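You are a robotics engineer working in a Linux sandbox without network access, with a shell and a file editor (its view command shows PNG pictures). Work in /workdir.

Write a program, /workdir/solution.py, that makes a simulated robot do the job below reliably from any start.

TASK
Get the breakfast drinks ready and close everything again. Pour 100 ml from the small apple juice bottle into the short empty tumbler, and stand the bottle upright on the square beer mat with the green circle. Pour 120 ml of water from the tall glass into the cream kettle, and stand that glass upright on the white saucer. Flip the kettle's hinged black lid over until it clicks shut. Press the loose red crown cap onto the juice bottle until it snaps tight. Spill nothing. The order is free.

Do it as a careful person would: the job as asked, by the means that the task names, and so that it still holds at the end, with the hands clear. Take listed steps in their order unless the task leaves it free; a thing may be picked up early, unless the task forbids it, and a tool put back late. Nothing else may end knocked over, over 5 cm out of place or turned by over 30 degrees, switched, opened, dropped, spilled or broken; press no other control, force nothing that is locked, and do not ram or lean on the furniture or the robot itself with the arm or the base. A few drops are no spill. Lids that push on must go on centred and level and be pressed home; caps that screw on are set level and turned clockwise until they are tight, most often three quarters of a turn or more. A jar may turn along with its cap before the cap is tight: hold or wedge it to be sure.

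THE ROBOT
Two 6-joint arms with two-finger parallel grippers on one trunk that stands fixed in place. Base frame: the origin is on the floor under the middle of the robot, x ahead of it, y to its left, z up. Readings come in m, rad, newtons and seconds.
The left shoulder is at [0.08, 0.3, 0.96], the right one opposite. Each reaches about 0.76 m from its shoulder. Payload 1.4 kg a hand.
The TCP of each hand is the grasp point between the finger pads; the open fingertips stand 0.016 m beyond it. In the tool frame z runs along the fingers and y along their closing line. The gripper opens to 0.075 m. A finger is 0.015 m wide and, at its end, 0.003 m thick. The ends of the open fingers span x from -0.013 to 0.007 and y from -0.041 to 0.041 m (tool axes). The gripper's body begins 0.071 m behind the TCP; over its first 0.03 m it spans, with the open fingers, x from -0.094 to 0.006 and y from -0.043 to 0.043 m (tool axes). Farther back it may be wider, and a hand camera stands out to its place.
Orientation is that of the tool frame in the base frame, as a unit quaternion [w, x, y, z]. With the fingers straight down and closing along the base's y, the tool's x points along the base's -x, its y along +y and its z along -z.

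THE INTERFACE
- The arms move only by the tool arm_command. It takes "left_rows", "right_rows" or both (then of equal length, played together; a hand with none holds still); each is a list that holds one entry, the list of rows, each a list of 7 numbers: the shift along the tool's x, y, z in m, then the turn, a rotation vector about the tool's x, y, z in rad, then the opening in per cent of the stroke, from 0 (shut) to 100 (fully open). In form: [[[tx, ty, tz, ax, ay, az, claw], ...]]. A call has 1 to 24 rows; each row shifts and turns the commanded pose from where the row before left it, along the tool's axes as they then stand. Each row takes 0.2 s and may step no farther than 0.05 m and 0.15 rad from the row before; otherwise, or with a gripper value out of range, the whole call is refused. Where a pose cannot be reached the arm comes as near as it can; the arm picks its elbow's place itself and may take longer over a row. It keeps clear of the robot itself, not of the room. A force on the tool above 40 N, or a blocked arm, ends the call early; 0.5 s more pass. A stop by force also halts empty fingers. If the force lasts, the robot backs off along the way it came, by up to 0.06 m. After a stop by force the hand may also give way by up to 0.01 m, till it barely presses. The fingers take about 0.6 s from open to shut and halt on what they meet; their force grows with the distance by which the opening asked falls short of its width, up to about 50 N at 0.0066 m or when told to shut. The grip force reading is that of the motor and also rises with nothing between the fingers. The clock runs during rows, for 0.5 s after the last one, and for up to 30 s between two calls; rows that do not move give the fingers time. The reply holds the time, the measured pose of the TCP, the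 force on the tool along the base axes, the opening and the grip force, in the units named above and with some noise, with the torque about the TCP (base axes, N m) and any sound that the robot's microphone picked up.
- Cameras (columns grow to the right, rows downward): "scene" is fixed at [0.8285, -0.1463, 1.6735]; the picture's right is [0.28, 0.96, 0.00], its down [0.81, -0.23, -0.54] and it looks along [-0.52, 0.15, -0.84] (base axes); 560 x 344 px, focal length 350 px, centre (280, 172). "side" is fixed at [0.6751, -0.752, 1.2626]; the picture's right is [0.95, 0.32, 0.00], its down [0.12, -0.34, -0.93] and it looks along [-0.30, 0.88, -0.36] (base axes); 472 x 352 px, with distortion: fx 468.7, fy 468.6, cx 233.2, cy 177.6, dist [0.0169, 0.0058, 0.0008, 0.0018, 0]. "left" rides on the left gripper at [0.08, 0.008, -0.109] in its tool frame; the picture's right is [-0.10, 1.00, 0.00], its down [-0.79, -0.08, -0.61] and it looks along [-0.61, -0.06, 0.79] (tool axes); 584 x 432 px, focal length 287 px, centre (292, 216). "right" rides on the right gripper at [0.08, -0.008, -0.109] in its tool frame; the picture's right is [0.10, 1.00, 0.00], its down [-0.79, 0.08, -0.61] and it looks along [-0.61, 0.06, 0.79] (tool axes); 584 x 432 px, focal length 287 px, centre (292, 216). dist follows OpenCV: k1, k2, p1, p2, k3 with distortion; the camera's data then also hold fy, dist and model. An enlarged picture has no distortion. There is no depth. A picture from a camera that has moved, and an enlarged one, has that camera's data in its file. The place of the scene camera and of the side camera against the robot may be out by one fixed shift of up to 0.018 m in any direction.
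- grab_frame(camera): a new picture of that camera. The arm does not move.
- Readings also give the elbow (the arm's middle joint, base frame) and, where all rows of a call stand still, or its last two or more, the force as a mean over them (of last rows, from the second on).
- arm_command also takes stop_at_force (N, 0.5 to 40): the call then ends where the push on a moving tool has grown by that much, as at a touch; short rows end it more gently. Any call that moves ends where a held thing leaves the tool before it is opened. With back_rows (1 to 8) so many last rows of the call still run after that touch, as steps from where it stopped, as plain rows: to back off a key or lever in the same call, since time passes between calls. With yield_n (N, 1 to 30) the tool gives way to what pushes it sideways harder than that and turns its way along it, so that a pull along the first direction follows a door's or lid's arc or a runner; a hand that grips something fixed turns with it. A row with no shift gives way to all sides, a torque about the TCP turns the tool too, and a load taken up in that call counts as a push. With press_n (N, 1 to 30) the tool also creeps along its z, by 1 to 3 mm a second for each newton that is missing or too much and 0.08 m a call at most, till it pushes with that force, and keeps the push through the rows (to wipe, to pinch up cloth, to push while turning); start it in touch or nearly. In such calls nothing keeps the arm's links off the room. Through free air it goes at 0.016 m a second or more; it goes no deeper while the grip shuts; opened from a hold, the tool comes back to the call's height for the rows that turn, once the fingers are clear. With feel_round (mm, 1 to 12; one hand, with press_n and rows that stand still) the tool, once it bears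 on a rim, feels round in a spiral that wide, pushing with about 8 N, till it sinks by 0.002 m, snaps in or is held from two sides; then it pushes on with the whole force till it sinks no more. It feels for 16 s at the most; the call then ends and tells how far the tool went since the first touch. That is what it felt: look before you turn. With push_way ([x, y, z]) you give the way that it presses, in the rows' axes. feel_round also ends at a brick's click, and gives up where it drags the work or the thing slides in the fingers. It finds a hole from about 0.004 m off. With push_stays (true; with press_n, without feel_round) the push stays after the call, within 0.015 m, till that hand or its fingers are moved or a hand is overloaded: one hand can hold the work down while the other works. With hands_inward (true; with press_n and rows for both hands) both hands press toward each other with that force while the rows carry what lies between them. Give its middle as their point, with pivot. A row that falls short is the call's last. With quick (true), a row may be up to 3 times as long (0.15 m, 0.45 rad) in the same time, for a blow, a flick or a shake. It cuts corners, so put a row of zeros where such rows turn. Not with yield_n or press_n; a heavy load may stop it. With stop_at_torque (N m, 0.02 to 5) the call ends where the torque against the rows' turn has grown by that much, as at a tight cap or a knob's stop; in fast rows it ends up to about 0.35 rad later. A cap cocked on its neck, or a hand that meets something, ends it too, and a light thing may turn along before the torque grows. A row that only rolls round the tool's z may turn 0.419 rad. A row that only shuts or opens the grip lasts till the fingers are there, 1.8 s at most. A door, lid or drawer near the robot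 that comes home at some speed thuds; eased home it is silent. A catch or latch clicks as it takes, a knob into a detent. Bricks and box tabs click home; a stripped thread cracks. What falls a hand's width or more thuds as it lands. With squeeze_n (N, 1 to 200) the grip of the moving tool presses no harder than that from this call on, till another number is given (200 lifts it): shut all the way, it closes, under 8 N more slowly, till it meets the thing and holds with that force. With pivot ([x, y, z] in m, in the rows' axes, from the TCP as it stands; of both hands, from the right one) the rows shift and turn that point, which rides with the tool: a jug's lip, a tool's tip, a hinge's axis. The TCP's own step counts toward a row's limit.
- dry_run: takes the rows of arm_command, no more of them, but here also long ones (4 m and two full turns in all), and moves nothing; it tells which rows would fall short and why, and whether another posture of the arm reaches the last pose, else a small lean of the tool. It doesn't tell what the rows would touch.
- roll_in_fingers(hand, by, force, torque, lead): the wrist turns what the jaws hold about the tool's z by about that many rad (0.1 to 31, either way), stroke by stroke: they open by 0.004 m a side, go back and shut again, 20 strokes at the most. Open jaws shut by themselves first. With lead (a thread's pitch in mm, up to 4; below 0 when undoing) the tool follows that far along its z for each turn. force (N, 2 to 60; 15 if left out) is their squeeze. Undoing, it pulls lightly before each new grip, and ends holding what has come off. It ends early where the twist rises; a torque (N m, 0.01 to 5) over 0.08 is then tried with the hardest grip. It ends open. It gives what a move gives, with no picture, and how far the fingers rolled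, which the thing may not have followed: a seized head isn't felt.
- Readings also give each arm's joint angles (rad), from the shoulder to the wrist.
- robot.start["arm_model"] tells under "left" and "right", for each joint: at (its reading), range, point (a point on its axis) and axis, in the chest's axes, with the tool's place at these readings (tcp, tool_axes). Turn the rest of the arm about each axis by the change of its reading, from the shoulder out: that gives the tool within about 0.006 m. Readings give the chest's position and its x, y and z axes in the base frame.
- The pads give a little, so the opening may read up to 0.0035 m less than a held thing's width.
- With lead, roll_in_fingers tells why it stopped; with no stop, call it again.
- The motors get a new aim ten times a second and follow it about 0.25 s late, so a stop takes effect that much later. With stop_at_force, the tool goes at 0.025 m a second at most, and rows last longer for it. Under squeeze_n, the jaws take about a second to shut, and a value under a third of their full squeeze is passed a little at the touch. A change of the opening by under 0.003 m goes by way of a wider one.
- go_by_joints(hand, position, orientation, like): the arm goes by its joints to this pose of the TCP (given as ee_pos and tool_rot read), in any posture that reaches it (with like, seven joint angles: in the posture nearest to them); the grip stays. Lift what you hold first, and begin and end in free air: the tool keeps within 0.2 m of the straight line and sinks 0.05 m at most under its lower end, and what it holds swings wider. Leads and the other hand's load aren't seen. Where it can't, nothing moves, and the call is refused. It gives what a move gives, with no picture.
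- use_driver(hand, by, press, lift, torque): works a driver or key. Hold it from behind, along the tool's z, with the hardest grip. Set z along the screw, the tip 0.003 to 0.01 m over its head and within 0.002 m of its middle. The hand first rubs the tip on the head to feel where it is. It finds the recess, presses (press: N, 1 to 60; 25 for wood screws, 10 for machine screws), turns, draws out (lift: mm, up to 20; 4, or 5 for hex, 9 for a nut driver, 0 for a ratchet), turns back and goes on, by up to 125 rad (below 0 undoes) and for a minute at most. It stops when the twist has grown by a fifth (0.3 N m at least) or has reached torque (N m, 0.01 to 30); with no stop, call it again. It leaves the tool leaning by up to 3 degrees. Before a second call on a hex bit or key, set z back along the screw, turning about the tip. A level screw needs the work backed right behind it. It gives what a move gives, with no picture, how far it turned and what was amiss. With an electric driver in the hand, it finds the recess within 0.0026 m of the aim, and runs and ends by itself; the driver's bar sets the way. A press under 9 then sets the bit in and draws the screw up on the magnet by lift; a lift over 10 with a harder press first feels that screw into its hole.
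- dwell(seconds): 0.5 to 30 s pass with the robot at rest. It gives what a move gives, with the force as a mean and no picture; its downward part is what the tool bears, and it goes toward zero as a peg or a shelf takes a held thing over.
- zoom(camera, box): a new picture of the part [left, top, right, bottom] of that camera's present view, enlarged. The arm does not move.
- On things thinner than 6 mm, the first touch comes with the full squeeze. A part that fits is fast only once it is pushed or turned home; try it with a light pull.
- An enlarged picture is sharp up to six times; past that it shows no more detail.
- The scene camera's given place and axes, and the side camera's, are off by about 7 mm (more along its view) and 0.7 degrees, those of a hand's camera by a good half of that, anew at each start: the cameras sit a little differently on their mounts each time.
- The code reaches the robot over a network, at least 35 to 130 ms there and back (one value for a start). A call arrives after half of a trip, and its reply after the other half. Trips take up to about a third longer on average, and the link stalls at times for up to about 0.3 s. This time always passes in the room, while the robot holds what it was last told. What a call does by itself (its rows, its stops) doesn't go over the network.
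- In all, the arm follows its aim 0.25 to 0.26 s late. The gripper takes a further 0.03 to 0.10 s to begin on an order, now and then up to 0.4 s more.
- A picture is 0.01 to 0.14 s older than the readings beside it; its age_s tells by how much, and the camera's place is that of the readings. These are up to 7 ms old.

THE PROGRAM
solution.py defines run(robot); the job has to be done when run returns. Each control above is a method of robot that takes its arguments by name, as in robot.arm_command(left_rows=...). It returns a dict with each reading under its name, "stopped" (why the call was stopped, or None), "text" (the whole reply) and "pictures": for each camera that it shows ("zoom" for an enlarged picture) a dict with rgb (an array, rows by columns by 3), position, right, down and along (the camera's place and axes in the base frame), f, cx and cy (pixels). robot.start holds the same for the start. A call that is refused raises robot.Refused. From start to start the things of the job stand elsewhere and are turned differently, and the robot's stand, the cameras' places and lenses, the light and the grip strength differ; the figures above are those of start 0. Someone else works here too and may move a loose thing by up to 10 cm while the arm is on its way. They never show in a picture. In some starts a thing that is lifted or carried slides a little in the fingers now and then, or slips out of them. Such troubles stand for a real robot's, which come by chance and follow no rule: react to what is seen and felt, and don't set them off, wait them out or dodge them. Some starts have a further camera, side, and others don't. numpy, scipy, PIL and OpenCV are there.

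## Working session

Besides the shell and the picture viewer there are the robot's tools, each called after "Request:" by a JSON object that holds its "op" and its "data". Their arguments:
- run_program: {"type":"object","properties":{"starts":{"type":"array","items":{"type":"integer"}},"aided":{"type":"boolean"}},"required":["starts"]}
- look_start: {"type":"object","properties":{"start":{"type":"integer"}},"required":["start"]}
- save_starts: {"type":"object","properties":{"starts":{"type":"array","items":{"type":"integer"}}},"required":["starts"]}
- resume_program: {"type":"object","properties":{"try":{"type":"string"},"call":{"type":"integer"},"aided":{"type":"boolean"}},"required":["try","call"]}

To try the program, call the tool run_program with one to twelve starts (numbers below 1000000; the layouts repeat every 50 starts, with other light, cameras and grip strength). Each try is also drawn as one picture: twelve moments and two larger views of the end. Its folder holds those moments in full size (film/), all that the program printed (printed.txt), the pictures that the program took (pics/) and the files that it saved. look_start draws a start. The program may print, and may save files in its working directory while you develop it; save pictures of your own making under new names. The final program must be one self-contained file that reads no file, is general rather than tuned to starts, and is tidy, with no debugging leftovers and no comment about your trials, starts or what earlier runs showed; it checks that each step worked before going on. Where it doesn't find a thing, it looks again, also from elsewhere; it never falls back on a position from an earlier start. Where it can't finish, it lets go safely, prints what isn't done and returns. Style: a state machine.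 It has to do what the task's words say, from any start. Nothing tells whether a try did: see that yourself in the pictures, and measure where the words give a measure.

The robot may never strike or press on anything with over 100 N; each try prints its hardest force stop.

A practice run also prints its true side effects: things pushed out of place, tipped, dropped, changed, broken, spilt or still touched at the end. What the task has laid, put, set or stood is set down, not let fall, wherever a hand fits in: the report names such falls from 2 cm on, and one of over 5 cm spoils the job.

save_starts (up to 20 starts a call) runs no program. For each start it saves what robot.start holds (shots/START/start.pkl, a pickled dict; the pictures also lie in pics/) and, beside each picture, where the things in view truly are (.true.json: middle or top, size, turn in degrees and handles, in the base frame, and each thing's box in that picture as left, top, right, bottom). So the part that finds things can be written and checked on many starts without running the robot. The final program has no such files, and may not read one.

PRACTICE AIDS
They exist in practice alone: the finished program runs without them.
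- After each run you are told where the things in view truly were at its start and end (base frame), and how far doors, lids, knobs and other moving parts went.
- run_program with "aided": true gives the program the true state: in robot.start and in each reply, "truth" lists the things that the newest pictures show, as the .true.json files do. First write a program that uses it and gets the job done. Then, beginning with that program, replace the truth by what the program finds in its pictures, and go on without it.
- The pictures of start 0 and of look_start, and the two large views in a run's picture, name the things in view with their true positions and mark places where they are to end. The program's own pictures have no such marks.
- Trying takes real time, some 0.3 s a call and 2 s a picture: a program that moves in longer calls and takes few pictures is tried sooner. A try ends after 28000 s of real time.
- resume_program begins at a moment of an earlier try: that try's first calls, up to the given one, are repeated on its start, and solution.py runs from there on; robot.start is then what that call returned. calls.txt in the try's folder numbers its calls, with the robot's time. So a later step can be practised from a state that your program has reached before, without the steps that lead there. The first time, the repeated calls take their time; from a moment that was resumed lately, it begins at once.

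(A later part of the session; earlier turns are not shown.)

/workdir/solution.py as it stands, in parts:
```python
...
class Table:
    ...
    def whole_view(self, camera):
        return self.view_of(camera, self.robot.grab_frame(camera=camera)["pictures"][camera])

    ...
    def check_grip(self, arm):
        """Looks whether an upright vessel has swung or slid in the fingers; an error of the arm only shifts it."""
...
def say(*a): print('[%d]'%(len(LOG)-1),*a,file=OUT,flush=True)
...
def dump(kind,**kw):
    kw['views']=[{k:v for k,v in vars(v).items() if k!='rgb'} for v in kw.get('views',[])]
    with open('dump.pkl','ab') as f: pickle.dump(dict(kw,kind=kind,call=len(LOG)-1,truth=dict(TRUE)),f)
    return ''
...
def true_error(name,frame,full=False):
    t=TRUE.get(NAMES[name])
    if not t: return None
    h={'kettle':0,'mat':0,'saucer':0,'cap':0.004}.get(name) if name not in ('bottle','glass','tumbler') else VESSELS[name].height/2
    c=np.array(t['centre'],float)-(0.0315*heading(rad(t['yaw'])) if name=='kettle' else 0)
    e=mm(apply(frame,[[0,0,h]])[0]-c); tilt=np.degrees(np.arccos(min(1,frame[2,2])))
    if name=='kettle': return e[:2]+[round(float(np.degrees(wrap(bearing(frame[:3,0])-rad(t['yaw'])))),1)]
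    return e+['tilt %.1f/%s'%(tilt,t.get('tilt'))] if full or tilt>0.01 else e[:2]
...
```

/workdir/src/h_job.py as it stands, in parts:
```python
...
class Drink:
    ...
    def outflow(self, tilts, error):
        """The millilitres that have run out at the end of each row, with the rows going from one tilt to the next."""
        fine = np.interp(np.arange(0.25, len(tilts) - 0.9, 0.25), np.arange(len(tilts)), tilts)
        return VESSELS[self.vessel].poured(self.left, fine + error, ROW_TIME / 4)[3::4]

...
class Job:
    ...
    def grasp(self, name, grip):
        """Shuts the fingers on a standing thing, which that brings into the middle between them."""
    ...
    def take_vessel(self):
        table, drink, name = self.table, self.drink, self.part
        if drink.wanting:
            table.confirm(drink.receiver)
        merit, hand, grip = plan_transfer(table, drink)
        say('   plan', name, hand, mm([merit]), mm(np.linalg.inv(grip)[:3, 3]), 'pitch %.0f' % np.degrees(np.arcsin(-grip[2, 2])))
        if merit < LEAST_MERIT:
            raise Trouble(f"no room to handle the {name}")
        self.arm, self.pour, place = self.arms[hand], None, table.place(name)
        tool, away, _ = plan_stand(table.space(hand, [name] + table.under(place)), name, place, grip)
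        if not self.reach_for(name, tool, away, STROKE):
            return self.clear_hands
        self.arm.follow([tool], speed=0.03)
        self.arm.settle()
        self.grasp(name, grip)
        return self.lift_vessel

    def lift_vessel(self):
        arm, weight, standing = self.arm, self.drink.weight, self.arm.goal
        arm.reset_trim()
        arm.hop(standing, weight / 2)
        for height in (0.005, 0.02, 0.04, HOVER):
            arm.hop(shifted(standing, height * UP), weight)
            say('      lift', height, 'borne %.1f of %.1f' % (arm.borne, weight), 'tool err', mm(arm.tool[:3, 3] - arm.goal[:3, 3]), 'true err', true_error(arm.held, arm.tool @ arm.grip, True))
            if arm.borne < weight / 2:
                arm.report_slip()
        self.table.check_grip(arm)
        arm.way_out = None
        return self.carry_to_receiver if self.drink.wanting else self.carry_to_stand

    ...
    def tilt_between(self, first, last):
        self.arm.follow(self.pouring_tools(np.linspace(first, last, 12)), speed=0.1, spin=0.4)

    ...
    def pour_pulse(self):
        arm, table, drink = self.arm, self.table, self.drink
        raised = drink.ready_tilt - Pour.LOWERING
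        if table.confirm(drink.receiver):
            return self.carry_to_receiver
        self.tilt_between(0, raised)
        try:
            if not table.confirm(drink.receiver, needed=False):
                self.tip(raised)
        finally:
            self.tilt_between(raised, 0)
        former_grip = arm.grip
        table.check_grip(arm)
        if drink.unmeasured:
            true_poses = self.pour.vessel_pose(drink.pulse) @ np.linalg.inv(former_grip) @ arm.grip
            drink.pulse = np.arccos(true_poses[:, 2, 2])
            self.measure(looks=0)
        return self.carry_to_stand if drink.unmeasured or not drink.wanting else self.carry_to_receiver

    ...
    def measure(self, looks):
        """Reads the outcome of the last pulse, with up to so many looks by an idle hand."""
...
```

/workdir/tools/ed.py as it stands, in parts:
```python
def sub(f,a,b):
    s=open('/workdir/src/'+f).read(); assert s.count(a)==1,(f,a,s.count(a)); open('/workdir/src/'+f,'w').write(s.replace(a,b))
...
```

```bash
cd /workdir && cat src/e_views.py src/f_finding.py src/dev.py
```

```text
# ---------------------------------------------------------------------------------------------------------------
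# Pictures. A thing is where the edges that it would show agree best with the edges in the pictures.
# ---------------------------------------------------------------------------------------------------------------

class View:
    """A picture with its camera. Pixel coordinates count from the middle of the first pixel."""

    def __init__(self, name, picture):
        self.name, self.rgb = name, np.ascontiguousarray(picture["rgb"], np.uint8)
        left, _, right = np.linalg.svd(np.column_stack([picture["right"], picture["down"], picture["along"]]))
        self.given = self.camera = pose(picture["position"], left @ right)
        self.focal, self.centre = picture["f"], np.array([picture["cx"], picture["cy"]]) - 0.5
        self.size = np.array(self.rgb.shape[1::-1])
        self.joints, self.on_tool, self.robot_balls = None, None, NO_BALLS

    def local(self, points):
        return (points - self.camera[:3, 3]) @ self.camera[:3, :3]

    def project(self, points):
        local = self.local(points)
        return self.centre + self.focal * local[..., :2] / np.maximum(local[..., 2:], 1e-3)

    def scale(self, points):
        """Pixels to a metre at these points."""
        return self.focal / np.maximum(self.local(points)[..., 2], 0.05)

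    def on_plane(self, pixels, height):
        flat = (pixels - self.centre) / self.focal
        rays = np.concatenate([flat, np.ones_like(flat[..., :1])], -1) @ self.camera[:3, :3].T
        return self.camera[:3, 3] + rays * (height - self.camera[2, 3]) / np.minimum(rays[..., 2:], -1e-3)

    def inside(self, pixels, margin=2):
        return ((pixels >= margin) & (pixels <= self.size - 1 - margin)).all(-1)

    def depths(self, balls):
        """For each pixel, how far the camera sees before one of the balls gets in its way."""
        depths = np.full(self.rgb.shape[:2], 9, np.float32)
        centres = self.local(balls[:, :3])
        ring = heading(np.arange(16) * np.pi / 8)
        for centre, radius in sorted(zip(centres, balls[:, 3]), key=lambda ball: -ball[0][2]):
            if centre[2] > radius + 0.01:
                first = unit(np.cross(centre, [0.01, 1, 0]))
                edge = centre + radius * ring @ [first, np.cross(unit(centre), first), centre]
                pixels = np.clip(self.centre + self.focal * edge[:, :2] / edge[:, 2:], -9999, 9999)
                cv2.fillConvexPoly(depths, pixels.round().astype(np.int32), centre[2] - radius / 2)
        return depths

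    def grain(self, blur):
        """The direction of the edge at each pixel as a vector of twice its angle, of length one for a plain edge."""
        image = cv2.GaussianBlur(self.rgb.astype(np.float32), (0, 0), float(np.clip(blur / 2, 0.6, 1.5)))
        dx, dy = cv2.Scharr(image, -1, 1, 0, scale=1 / 32), cv2.Scharr(image, -1, 0, 1, scale=1 / 32)
        xx, yy, xy = (cv2.transform(product, np.ones((1, 3))) for product in (dx * dx, dy * dy, dx * dy))
        power = xx + yy
        power += 6 * np.percentile(power[::4, ::4], 40) + 1
        return cv2.GaussianBlur(np.dstack([(yy - xx) / power, -2 * xy / power]), (0, 0), max(0.5, blur))


def sample(image, pixels):
    flat = pixels.reshape(-1, 2).astype(np.float32)
    padded = np.resize(flat, (len(flat) // 4096 + 1, min(len(flat), 4096), 2))
    values = cv2.remap(image, padded, None, cv2.INTER_LINEAR, borderMode=cv2.BORDER_REPLICATE)
    return values.reshape((-1,) + image.shape[2:])[:len(flat)].reshape(pixels.shape[:-1] + image.shape[2:])


class EdgeMap:
    """The edges of a view, blurred over so many metres at a place, and what hides parts of that view."""

    def __init__(self, view, place, blur, blockers=NO_BALLS):
        depths = view.depths(np.vstack([view.robot_balls, blockers]))
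        self.view, self.layers = view, np.dstack([view.grain(blur * view.scale(place)), depths])

    def agreement(self, points, tangents, weights, shift=0.0):
        """The summed agreement of edges with the picture, and the summed weight of those that are in sight."""
        view = self.view
        local, along = view.local(points), tangents @ view.camera[:3, :3]
        depth = np.maximum(local[..., 2:], 1e-3)
        flat = local[..., :2] / depth
        pixels = view.centre + view.focal * flat + shift
        u, v = np.moveaxis(along[..., :2] - flat * along[..., 2:], -1, 0)
        cosine, sine, free = np.moveaxis(sample(self.layers, pixels), -1, 0)
        seen = weights * view.inside(pixels) * (local[..., 2] > 0.03) * (local[..., 2] < free)
        return (seen * (cosine * (u * u - v * v) + sine * 2 * u * v) / (u * u + v * v + 1e-9)).sum(-1), seen.sum(-1)


DISCS = {"cap": (CAP_RADIUS, CAP_HEIGHT / 2), "mat": (MAT_CIRCLE, MAT_HEIGHT), "saucer": (SAUCER_RADIUS, SAUCER_HEIGHT)}


def circle(radius, height, angles):
    """Points, tangents and weights of a circle about the z axis."""
    outward = heading(angles)
    return radius * outward + height * UP, np.cross(UP, outward), np.ones(np.shape(angles))


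def joined(frames, parts):
    """Edges given in parts in a thing's own axes, as one set in the base frame."""
    points, tangents, weights = (np.concatenate(arrays, axis) for arrays, axis in zip(zip(*parts), (-2, -2, -1)))
    return apply(frames, points), tangents @ np.swapaxes(frames[..., :3, :3], -1, -2), weights


def seen_from(frames, eye):
    return (eye - frames[..., :3, 3])[..., None, :] @ frames[..., :3, :3]


def outline(name, frames, eye, count):
    """Points, tangents and weights of the edges that a thing shows to an eye, for each of its poses."""
    eye = seen_from(frames, eye)
    facing, away = bearing(eye), np.hypot(eye[..., 0], eye[..., 1])
    turns = facing + (np.arange(count) + 0.5) * 2 * np.pi / count
    if name == "cap":
        parts = [circle(CAP_RADIUS, (np.cos(turns - facing) < 0)[..., None] * (CAP_HEIGHT - 0.001), turns)]
    elif name in DISCS:
        parts = [circle(*DISCS[name], turns)]
    else:
        vessel = VESSELS[name]
        heights = (np.arange(count // 2) + 0.5) * vessel.height / (count // 2)
        radii = vessel.outer_radius(heights)
        slopes = (vessel.outer_radius(heights + 0.003) - vessel.outer_radius(heights - 0.003)) / 0.006
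        cosine = (radii - slopes * (heights - eye[..., 2])) / away
        parts = []
        for side in (-1, 1):
            outward = heading(facing + side * np.arccos(np.clip(cosine, -1, 1)))
            parts.append((radii[:, None] * outward + heights[:, None] * UP, slopes[:, None] * outward + UP,
                          (np.abs(cosine) < 1) * 1.0))
        foot = facing + np.linspace(-1.2, 1.2, count // 3)
        parts += [circle(vessel.mouth - 0.001, vessel.height, turns), circle(*vessel.outer[1, ::-1], foot)]
    return joined(frames, parts)


def fittings(lid_angle, frames, eye, count):
    """The edges of the kettle's handle and lid."""
    eye = seen_from(frames, eye)
    middles = np.concatenate([np.linspace(a, b, count // 8, endpoint=False) for a, b in zip(HANDLE[:-1], HANDLE[1:])])
    along = np.gradient(middles, axis=0) + 0 * eye
    across = HANDLE_RADIUS * unit(np.cross(along, eye - middles))
    points, tangents, weights = circle(LID_RADIUS, LID_TOP / 2, np.arange(count) * 2 * np.pi / count + 0 * eye[..., 0])
    lid = joined(lid_frame(np.eye(4), lid_angle), [(points - [LID_MIDDLE, 0, 0], tangents, weights)])
    return joined(frames, [(middles + side * across, along, np.ones(along.shape[:-1])) for side in (-1, 1)] + [lid])


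def mouth_ring(frames, eye, count):
    bottle, turns = VESSELS["bottle"], np.arange(count) * 2 * np.pi / count + 0 * seen_from(frames, eye)[..., 0]
    return joined(frames, [circle(radius, 0, turns) for radius in (bottle.mouth, bottle.bores[-1])])


def tint(name, rgb):
    """Above zero where a pixel has the colour of the cap, of the mat's circle or of the saucer."""
    red, green, blue = np.moveaxis(rgb.astype(np.float32), -1, 0)
    if name == "cap":
        return (red - 1.6 * green - np.abs(green - blue) * 1.5 - 12) / (red + 30)
    if name == "mat":
        return (green - np.maximum(red, blue)) / (green + 30) - 0.07
    return np.minimum(blue / (red + 1) - 0.82, (np.minimum(green, blue) - 150) / 200)


def stencil(view, name):
    """A view that is white where this one has a disc's colour, and black elsewhere."""
    plain = copy(view)
    plain.rgb = np.dstack([np.uint8(255) * (tint(name, cv2.GaussianBlur(view.rgb, (0, 0), 0.8)) > 0)] * 3)
    return plain


def spot_disc(view, name):
    """The place on the table of the roundest patch that has a disc's colour and size, or None."""
    radius, height = DISCS[name]
    mask = stencil(view, name).rgb[..., 0].copy()
    best, best_share = None, 0.72
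    for contour in cv2.findContours(mask, cv2.RETR_EXTERNAL, cv2.CHAIN_APPROX_NONE)[0]:
        if len(contour) >= 10 and view.inside(contour[:, 0], 1).all():
            points = view.on_plane(contour[:, 0], TABLE_Z + height)[:, :2].astype(np.float32)
            middle, extent = cv2.minEnclosingCircle(points)
            if 0.7 < extent / radius < 1.4 and 0.1 < middle[0] < 0.9 and abs(middle[1]) < 0.6:
                share = cv2.contourArea(points) / (np.pi * extent ** 2)
                if share > best_share:
                    best, best_share = np.array([*middle, TABLE_Z]), share
    return best


# ---------------------------------------------------------------------------------------------------------------
# Finding the things, and finding out from them where the cameras and the hands truly are.
# ---------------------------------------------------------------------------------------------------------------

ARM_SPREAD = np.r_[rad([0.6, 0.6, 0.6, 2, 2, 3]), [0.002] * 3, 0.0035, 0.0035, 0.005, rad([0.35] * 3)]
SCENE_SPREAD = np.r_[0.011, 0.011, 0.015, rad([0.6] * 3)]
PIVOT = 0.07 * UP
LEAST_SLANT = rad(25)


class Rig:
    """The true arms and camera mounts; the values tell, in standard deviations, how far they are off."""

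    def __init__(self, home, values=np.zeros(36)):
        self.home, self.values, self.chains = home, values, {}
        mounts = {"scene": values[30:] * SCENE_SPREAD}
        for hand, part in zip(SIDE, values[:30].reshape(2, 15) * ARM_SPREAD):
            shift = (Chain(hand).tool(home[hand]) - Chain(hand, part[:6]).tool(home[hand]))[:3, 3]
            self.chains[hand], mounts[hand] = Chain(hand, part[:6], shift + part[6:9]), part[9:]
        self.mounts = {name: pose(mount[:3], rot(mount[3:])) for name, mount in mounts.items()}

    def place(self, views):
        for name, mount in self.mounts.items():
            group = [view for view in views if view.name == name]
            if name in SIDE and group:
                for view, tool in zip(group, self.chains[name].tool(np.array([view.joints for view in group]))):
                    view.camera = tool @ view.on_tool @ mount
            else:
                for view in group:
                    view.camera = view.given @ mount


def calibrate(rig, things, sightings):
    """The rig and the things' poses that explain the sightings best, and the share of these that they do explain.

    A sighting holds a view, a thing's name, a point on that thing, the pixel where it shows and that pixel's doubt.
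    """
    names, views = sorted({sighting[1] for sighting in sightings}), list({sighting[0]: 0 for sighting in sightings})
    seen_in, seen, points, pixels, doubts = zip(*sightings)
    index = np.array([names.index(name) for name in seen])
    points = np.array([apply(things[name], [point])[0] for name, point in zip(seen, points)])
    centres, focals = np.array([view.centre for view in seen_in]), np.array([[view.focal] for view in seen_in])

    def shifts(values):
        return np.pad(values[36:].reshape(-1, 2) * 0.03, ((0, 0), (0, 1)))

    def misses(values):
        Rig(rig.home, values[:36]).place(views)
        cameras = np.array([view.camera for view in seen_in])
        local = ((points + shifts(values)[index] - cameras[:, :3, 3])[:, None] @ cameras[:, :3, :3])[:, 0]
        return (centres + focals * local[:, :2] / local[:, 2:] - pixels) / np.array(doubts)[:, None]

    values = np.r_[rig.values, np.zeros(2 * len(names))]
    for tolerance in (40, 20, 10, 5, 3, 3, 2, 2):
        miss = misses(values)
        slopes = np.array([(misses(values + 1e-4 * step) - miss).ravel() / 1e-4 for step in np.eye(len(values))])
        trusted = slopes * np.repeat(1 / (1 + (miss ** 2).sum(1) / tolerance ** 2) ** 2, 2)
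        values -= np.linalg.solve(trusted @ slopes.T + np.eye(len(values)), trusted @ miss.ravel() + values)
    fitting = np.mean(np.linalg.norm(misses(values), axis=1) < 3)
    moved = {name: shifted(things[name], shift) for name, shift in zip(names, shifts(values))}
    return Rig(rig.home, values[:36]), {**things, **moved}, fitting


def grid(reach, step):
    axes = [np.arange(-round(r / step), round(r / step) + 1) * step for r in reach]
    return np.stack(np.meshgrid(*axes), -1).reshape(-1, len(reach))


def fit(views, edges_of, frame, reach, blockers=NO_BALLS, finest=0.0006):
    """The pose near a frame that suits the views best, its edges' mean agreement, and how many views' worth showed.

    reach: how far to search along and about the frame's axes; turns count as arcs at the distance of PIVOT.
    """
    reach = np.array(reach, float)
    for step in [step for step in (0.007, 0.002, 0.0006, 0.0002) if finest <= step < reach.max() / 1.5]:
        moves = grid(reach, step)
        frames = frame @ pose(PIVOT + moves[:, :3], rot(moves[:, 3:] / PIVOT[2])) @ pose(-PIVOT)
        total = np.zeros((2, len(frames)))
        for view in views:
            edge_map = EdgeMap(view, frame[:3, 3], 0.4 * step, blockers)
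            for part in np.array_split(np.arange(len(frames)), len(frames) // 800 + 1):
                points, tangents, weights = edges_of(frames[part], view.camera[:3, 3], 18 if len(frames) > 3000 else 48)
                total[:, part] += np.array(edge_map.agreement(points, tangents, weights)) / weights.shape[-1]
        best = total[0].argmax()
        frame, (score, seen), reach = frames[best], total[:, best], np.minimum(reach, 1.3 * step)
    return frame, score / max(seen, 0.3), seen


def match(edge_map, name, frame, reach):
    """The shift in pixels by which a thing's outline suits a view best; its agreement and its share in sight."""
    edges, scale = outline(name, frame, edge_map.view.camera[:3, 3], 48), edge_map.view.scale(frame[:3, 3])
    step = 0.7 * max(1.0, 0.0007 * scale)
    shifts = grid([reach * scale] * 2, step)
    for _ in range(2):
        scores, seen = np.array(edge_map.agreement(*edges, shifts[:, None])) / max(edges[2].sum(), 1)
        shift, score, share = shifts[scores.argmax()], scores.max(), seen[scores.argmax()]
        shifts = shift + grid([step] * 2, step / 7)
    return shift, score, share


def image_shift(edge_map, name, frame, reach):
    """By how many pixels a thing's outline lies off in a view, or None if it does not show well within reach."""
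    shift, score, share = match(edge_map, name, frame, reach)
    return shift if share > 0.5 and score > 0.35 * share else None


def presence(name, frame, views, blockers):
    """The summed agreement and share in sight of a thing's outline; each view may be off by its camera's error."""
    total = np.zeros(2)
    for view in views:
        edge_map = EdgeMap(view, frame[:3, 3], 0.0007, blockers)
        total += match(edge_map, name, frame, 0.008 if view.name in SIDE else 0.005)[1:]
    return total


def sightings_of(name, frame, views, blockers):
    middle = UP * (VESSELS[name].height * 0.6 if name in VESSELS else DISCS[name][1])
    place = apply(frame, [middle])[0]
    for view in views:
        if view.inside(view.project(place)):
            reach = 0.006 if view.name in SIDE else 0.02
            shift = image_shift(EdgeMap(view, place, 0.0007, blockers), name, frame, reach)
            if shift is not None:
                yield view, name, middle, view.project(place) + shift, max(0.5, 0.0008 * view.scale(place))


def end_shifts(edge_map, name, frame):
    """By how many pixels the foot and the mouth of a vessel lie off in a view, or None unless both show well.

    Each has an outer and an inner edge; both have to match, lest one be taken for the other.
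    """
    vessel, view = VESSELS[name], edge_map.view
    shift = image_shift(edge_map, name, frame, 0.01)
    if shift is None:
        return None
    near = bearing(seen_from(frame, view.camera[:3, 3])) + np.linspace(-1.4, 1.4, 32)
    all_round = np.arange(48) * np.pi / 24
    foot = [circle(radius, height, near) for height, radius in (vessel.outer[1], vessel.inner[0])]
    mouth = [circle(radius, vessel.height, all_round) for radius in (vessel.mouth, vessel.bores[-1])]
    steps, ends = grid([0.01, 0.01], 0.00025), []
    shifts = shift + view.scale(frame[:3, 3]) * steps
    for rings, least in ((foot, 0.38), (mouth, 0.24)):
        outer, inner = (edge_map.agreement(*joined(frame, [ring]), shifts[:, None])[0] / ring[2].size for ring in rings)
        scores = (outer + inner + 2 * np.minimum(outer, inner)) / 4
        best = (scores - 4000 * (steps ** 2).sum(-1)).argmax()
        if scores[best] < least:
            return None
        ends.append(shifts[best])
    return ends


def read_volume(name, frame, views, span, blockers):
    """The millilitres in an upright vessel by where the liquid's surface shows between foot and mouth, or None.

    Views from nearly straight above are left out. A rival level gets the benefit of the doubt where it is hidden.
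    """
    vessel = VESSELS[name]
    levels = np.arange(vessel.inner[0, 0] + 0.004, vessel.height - 0.012, 0.00025)
    levels = levels[(vessel.volume(levels) > span[0]) & (vessel.volume(levels) < span[1])]
    ring, tangents, weights = circle(1, 0, np.arange(72) * np.pi / 36)
    points = apply(frame, levels[:, None] * UP)[:, None] + vessel.bore(levels)[:, None, None] * ring
    scores, seen = np.zeros((2, len(levels)))
    for view in [view for view in views if unit(view.camera[:3, 3] - frame[:3, 3])[2] < np.cos(LEAST_SLANT)]:
        edge_map = EdgeMap(view, frame[:3, 3], 0.0003, blockers)
        ends = end_shifts(edge_map, name, frame)
        if ends is not None:
            shifts = ends[0] + (ends[1] - ends[0]) * levels[:, None, None] / vessel.height
            scores, seen = (scores, seen) + np.array(edge_map.agreement(points, tangents, weights, shifts)) / len(ring)
    best = scores.argmax()
    rival = (scores + np.maximum(seen[best] - seen, 0) / 2)[np.abs(levels - levels[best]) > 0.004].max(initial=0)
    say('      level', name, dump('level', name=name, views=views, frame=frame, span=span, blockers=blockers), [v.name for v in views], '%.4f %.1f ml q %.2f seen %.2f rival %.2f' % (levels[best], vessel.volume(levels[best]), scores[best] / max(seen[best], 0.01), seen[best], rival / max(scores[best], 0.01)))
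    if seen[best] > 0.5 and scores[best] > max(0.1 + 0.35 * seen[best], 1.2 * rival):
        return float(vessel.volume(levels[best]))
    return None


import pickle,time
LOG=[]
LAST={}
TRUE={}
OUT=open('out.txt','w')
np.set_printoptions(precision=4,suppress=True,linewidth=200)
def say(*a): print('[%d]'%(len(LOG)-1),*a,file=OUT,flush=True)
class Rec:
    def __init__(s,robot): s.r=robot; s.start=robot.start; s.Refused=robot.Refused; s.T=TRUE; s.log('start',{},robot.start,0)
    def log(s,name,kw,rep,dt):
        e={k:v for k,v in rep.items() if k!='pictures'}
        e['pictures']={c:{k:v for k,v in p.items() if k!='rgb'} for c,p in rep.get('pictures',{}).items()}
        LAST.update(e)
        for t in rep.get('truth') or []:
            o=s.T.get(t['name']); s.T[t['name']]=t
            if o and 'centre' in t and np.linalg.norm(np.subtract(o['centre'],t['centre']))>0.004 and t['name'] not in s.carried(): say('   !!! MOVED',t['name'],o['centre'],t['centre'],name)
        LOG.append((name,kw,e,dt))
        with open('log.pkl','ab') as f: pickle.dump(LOG[-1],f)
        extra=[l for l in rep['text'].split('\n') if not l.startswith(('left','right','chest','time','taken')) and 'its own' not in l]
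        extra=[l for l in extra if not l.startswith("stops so far")]
        if extra or rep.get("stopped"): say('   REPLY',name,rep.get('stopped'),extra)
    def carried(s):
        out=['kettle lid']
        for n in ('bottle','glass','cap'):
            t=s.T.get(NAMES[n])
            if t and any(np.linalg.norm(np.subtract(LAST[h+'_ee_pos'],t['centre']))<0.05 and LAST[h+'_width']<0.065 for h in SIDE): out.append(NAMES[n])
        return out
    def __getattr__(s,name):
        def f(**kw):
            t=time.time(); rep=getattr(s.r,name)(**kw); s.log(name,kw,rep,time.time()-t); return rep
        return f
_init=View.__init__
def _tag(s,name,picture): _init(s,name,picture); s.index=len(LOG)-1
View.__init__=_tag
def dump(kind,**kw):
    kw['views']=[{k:v for k,v in vars(v).items() if k!='rgb'} for v in kw.get('views',[])]
    with open('dump.pkl','ab') as f: pickle.dump(dict(kw,kind=kind,call=len(LOG)-1,truth=dict(TRUE)),f)
    return ''
NAMES={'bottle':'apple juice bottle','tumbler':'whisky tumbler','mat':'beer mat','cap':'crown cap','glass':'highball glass','kettle':'kettle','saucer':'left saucer'}
def things_of(T):
    out={}
    for n,m in NAMES.items():
        if m not in T: continue
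        t=T[m]; p=np.array([*t['centre'][:2],t['foot_top_z'][0]]); y=rad(t['yaw'])
        if n=='kettle': p-=0.0315*heading(y)
        out[n]=pose(p,rot_about(2,y))
    return out
KETTLES={0: [0.508, -0.222], 1: [0.553, -0.143], 2: [0.656, -0.026], 3: [0.544, -0.112], 4: [0.623, -0.1], 5: [0.621, -0.121], 6: [0.632, -0.082], 7: [0.591, -0.15], 8: [0.595, -0.08], 9: [0.672, -0.23], 10: [0.61, -0.106], 11: [0.6, -0.177], 12: [0.631, -0.192], 13: [0.6, -0.09], 14: [0.576, -0.099], 15: [0.679, -0.178], 16: [0.57, -0.066], 17: [0.593, -0.188], 18: [0.629, -0.091], 19: [0.563, -0.166], 20: [0.64, -0.093], 21: [0.63, -0.093], 22: [0.607, -0.122], 23: [0.589, -0.194], 24: [0.499, -0.134], 25: [0.595, -0.126], 26: [0.538, -0.239], 27: [0.576, -0.104], 28: [0.614, -0.167], 29: [0.561, -0.178], 30: [0.601, -0.138], 31: [0.485, -0.142], 32: [0.593, -0.207], 33: [0.702, -0.139], 34: [0.595, -0.095]}
def which_start(T):
    c=np.array(T['kettle']['centre'][:2]); return min(KETTLES,key=lambda s:np.linalg.norm(c-KETTLES[s]))
def wrap(a): return (a+np.pi)%(2*np.pi)-np.pi
def mm(v): return (np.array(v,float)*1e3).round(1).tolist()
def true_error(name,frame,full=False):
    t=TRUE.get(NAMES[name])
    if not t: return None
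    h={'kettle':0,'mat':0,'saucer':0,'cap':0.004}.get(name) if name not in ('bottle','glass','tumbler') else VESSELS[name].height/2
    c=np.array(t['centre'],float)-(0.0315*heading(rad(t['yaw'])) if name=='kettle' else 0)
    e=mm(apply(frame,[[0,0,h]])[0]-c); tilt=np.degrees(np.arccos(min(1,frame[2,2])))
    if name=='kettle': return e[:2]+[round(float(np.degrees(wrap(bearing(frame[:3,0])-rad(t['yaw'])))),1)]
    return e+['tilt %.1f/%s'%(tilt,t.get('tilt'))] if full or tilt>0.01 else e[:2]
def cap_offset():
    c,b=TRUE.get('crown cap'),TRUE.get(NAMES['bottle'])
    return c and b and (mm(np.subtract(c['centre'],b['centre'])-[0,0,0.099]),c.get('tilt'),b.get('tilt'))
#END
```

```bash
cd /workdir && grep -l "slipped" runs/*/out.txt | tr '\n' ' '; echo; grep -h "TROUBLE" runs/06[123]_*/out.txt | sed 's/^\[[0-9]*\]//' | sort | uniq -c; ls runs | tail -40 | tr '\n' ' '; cat tools/lib.py; cat tools/mk.sh; cat tools/ed.py
```

```text
runs/016_start1/out.txt runs/017_start1/out.txt runs/017_start10/out.txt runs/017_start7/out.txt runs/018_start12/out.txt runs/018_start3/out.txt runs/026_start6/out.txt runs/045_start3/out.txt runs/045_start5/out.txt runs/047_start101/out.txt runs/047_start121/out.txt runs/048_start119/out.txt runs/048_start132/out.txt runs/059_start66/out.txt runs/059_start76/out.txt runs/060_start132/out.txt runs/062_start205/out.txt runs/063_start224/out.txt runs/063_start231/out.txt 
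      1  TROUBLE Trouble('no room to pour into the tumbler') 
      4  TROUBLE Trouble('the glass slipped in the fingers') 
060_start68 060_start73 060_start76 060_start79 061_start52 061_start54 061_start57 061_start58 061_start60 061_start61 061_start68 061_start73 061_start75 061_start78 061_start80 061_start83 062_start200 062_start201 062_start203 062_start205 062_start206 062_start209 062_start212 062_start213 062_start214 062_start215 062_start216 062_start217 063_start218 063_start219 063_start220 063_start221 063_start222 063_start224 063_start226 063_start227 063_start229 063_start231 063_start232 063_start234 import sys,os; sys.path.insert(0,'/workdir/tools')
from runio import load,pics
from mont import mont
from truth import truth,start
import pickle,glob,time
for _f in os.environ.get('MODS','a_geometry b_things c_planning d_arm e_views f_finding g_table h_job').split():
    exec(compile(open('/workdir/src/%s.py'%_f).read(),_f,'exec'))
np.set_printoptions(precision=2,suppress=True,linewidth=220)
_d=open('/workdir/src/dev.py').read()
exec(_d[_d.index('NAMES='):_d.index('#END')])
def say(*a): pass
TRUE={};LAST={}
def rd(r,h):
    w,x,y,z=r[h+'_tool_rot']; return pose(r[h+'_ee_pos'],Rotation.from_quat([x,y,z,w]).as_matrix())
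def dots(im,px,col=(0,255,255),k=1,r=1):
    for u in np.reshape(px,(-1,2)):
        if np.all(np.abs(u)<5000): cv2.circle(im,tuple(int(v) for v in ((u+0.5)*k-0.5)*16),int(r*16),col,-1,cv2.LINE_AA,4)
    return im
def survey_views(run):
    P=pics(run); V=[]; st=load(run)[0][2]
    for p in P:
        if p['i']==0: continue
        v=View(p['cam'],p); v.zoomed=p['zoom']; v.state=p['state']
        if v.name in SIDE:
            r=rd(p['state'],v.name); v.joints=Chain(v.name).joints(r); v.on_tool=np.linalg.inv(r)@v.given
        B=[]
        for h in SIDE:
            c,r=Chain(h).balls(Chain(h).joints(rd(p['state'],h)),hand_balls(p['state'][h+'_width'])); B.append(np.column_stack([c,r]))
        v.robot_balls=np.vstack(B); V.append(v)
    return V,{h:Chain(h).joints(rd(st,h)) for h in SIDE}
def dumps(run,kind):
    f='/workdir/runs/%s/dump.pkl'%run
    if not os.path.exists(f): return
    from PIL import Image
    L=load(run); fh=open(f,'rb')
    while True:
        try: e=pickle.load(fh)
        except Exception: break
        if e['kind']!=kind: continue
        V=[]
        for d in e['views']:
            v=View.__new__(View); vars(v).update(d); P=L[v.index][2]['pictures']; p=P.get('zoom') or P[v.name]
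            v.rgb=np.array(Image.open(p['file']).convert('RGB')); V.append(v)
        e['views']=V; e['run']=run; TRUE.clear(); TRUE.update(e['truth']); yield e
def snap(name,n=0):
    class Fake:
        def __init__(s): s.start=start(n)
    g=dict(globals()); exec(open('/workdir/src/restore.py').read(),g); return g['restore'](Fake(),name),pickle.load(open('/workdir/snaps/%s.pkl'%name,'rb'))
#!/bin/bash
/workdir/tools/build.sh a_geometry.py b_things.py c_planning.py d_arm.py e_views.py f_finding.py g_table.py dev.py h_job.py "$@"
def sub(f,a,b):
    s=open('/workdir/src/'+f).read(); assert s.count(a)==1,(f,a,s.count(a)); open('/workdir/src/'+f,'w').write(s.replace(a,b))
def between(f,a,b,new):
    s=open('/workdir/src/'+f).read(); i=s.index(a); j=s.index(b,i) if b else len(s); open('/workdir/src/'+f,'w').write(s[:i]+new+s[j:])
```

```bash
cd /workdir && for r in $(grep -l "slipped" runs/05[5-9]*/out.txt runs/06*/out.txt); do echo "== $r"; grep -B3 "slipped" $r | cut -c1-170 | grep -v presence | grep -v locate; done; df -h /workdir | tail -1
```

```text
== runs/059_start66/out.txt
[197]       lift 0.02 borne 4.2 of 4.7 tool err [1.1, -0.1, 0.0] true err None
[198]       lift 0.04 borne 3.9 of 4.7 tool err [2.9, 1.6, 7.2] true err None
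[199]    REPLY go_by_joints stopped (right hand): the held thing left the tool; the commanded pose is now the measured one ['stopped (right hand): the held thing left the
[199] TROUBLE Trouble('the glass slipped in the fingers') 
== runs/059_start76/out.txt
[330] STATE lift_vessel glass t 449.7
[332]       lift 0.005 borne 4.7 of 4.7 tool err [1.0, -0.5, 1.3] true err None
[333]       lift 0.02 borne 4.2 of 4.7 tool err [0.4, 0.4, 0.8] true err None
[334] TROUBLE Trouble('the glass slipped in the fingers') 
== runs/060_start132/out.txt
[166]       lift 0.005 borne 4.4 of 4.5 tool err [-0.8, -0.7, -4.9] true err [-1.5, 0.0, 0.1, 'tilt 0.2/0']
[167]       lift 0.02 borne 4.2 of 4.5 tool err [0.7, 1.1, -4.4] true err [-0.0, 1.9, -0.5, 'tilt 0.1/0']
[167]    !!! MOVED apple juice bottle [0.622, -0.028, 0.857] [0.62, -0.027, 0.841] go_by_joints
[168] TROUBLE Trouble('the bottle slipped in the fingers') 
== runs/062_start205/out.txt
[120]    ready: tool err [-0.6, -0.3, -1.6] tilt miss 0.06 true err None
[120]    PULSE glass start 67.9 peak 81.08 rows 11 error 0.24 expect 9.0 from 83.6
[123]       grip glass  swing 0 slide 25 q 0.46 seen 0.86 err None
[123] TROUBLE Trouble('the glass slipped in the fingers') 
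== runs/063_start224/out.txt
[75]    ready: tool err [-1.2, -0.1, 1.2] tilt miss -0.09 true err None
[75]    PULSE glass start 54.0 peak 79.13 rows 24 error 0.00 expect 90.0 from 194.5
[78]       grip glass  swing 0 slide 25 q 0.60 seen 0.81 err None
[78] TROUBLE Trouble('the glass slipped in the fingers') 
--
[124]    ready: tool err [0.4, -0.1, 0.8] tilt miss 0.00 true err None
[124]    PULSE glass start 65.5 peak 82.83 rows 15 error -1.19 expect 36.6 from 117.5
[127]       grip glass  swing 0 slide 25 q 0.55 seen 0.82 err None
[127] TROUBLE Trouble('the glass slipped in the fingers') 
== runs/063_start231/out.txt
[228]    stand plan [34.9]
[230]       grip glass  swing 12 slide 0 q 0.53 seen 0.88 err None
[230] TROUBLE Trouble('the glass slipped in the fingers') 
/dev/vda        252G  2.8G   79G   4% /
```

```bash
cd /workdir && cp -r src old/src_063 && python3 - <<'E'
exec(open('tools/ed.py').read())
sub('h_job.py','''        self.grasp(name, grip)
        return self.lift_vessel
''','''        self.grasp(name, grip)
        drink.tilt_error = max(drink.tilt_error, 0.0)
        self.own('grasp')
        return self.lift_vessel

    def own(self, when):
        arm, table, drink = self.arm, self.table, self.drink
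        left = drink.left - (drink.outflow(drink.pulse, drink.tilt_error)[-1] if drink.unmeasured else 0)
        view = table.whole_view(arm.hand)
        say('      own', when, dump('own', when=when, name=arm.held, views=[view], left=left, unmeasured=drink.unmeasured, tool=arm.tool, grip=arm.grip, first_grip=arm.first_grip, width=arm.width), 'left %.0f' % left, 'width %.1f' % (1e3 * arm.width), true_error(arm.held, arm.tool @ arm.first_grip, True))
''')
sub('h_job.py','''        self.table.check_grip(arm)
        arm.way_out = None''','''        self.own('lift')
        self.table.check_grip(arm)
        arm.way_out = None''')
sub('h_job.py','''        self.tilt_between(0, raised)
        try:''','''        self.own('before')
        self.tilt_between(0, raised)
        try:''')
sub('h_job.py','''        former_grip = arm.grip
''','''        former_grip = arm.grip
        self.own('after')
''')
sub('h_job.py','''        table.check_grip(arm)
        if drink.unmeasured:
            self.measure(looks=2)''','''        self.own('stand')
        table.check_grip(arm)
        if drink.unmeasured:
            self.measure(looks=2)''')
E
tools/mk.sh && python3 -c "import ast;ast.parse(open('solution.py').read())"
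```

```text
(no output)
```

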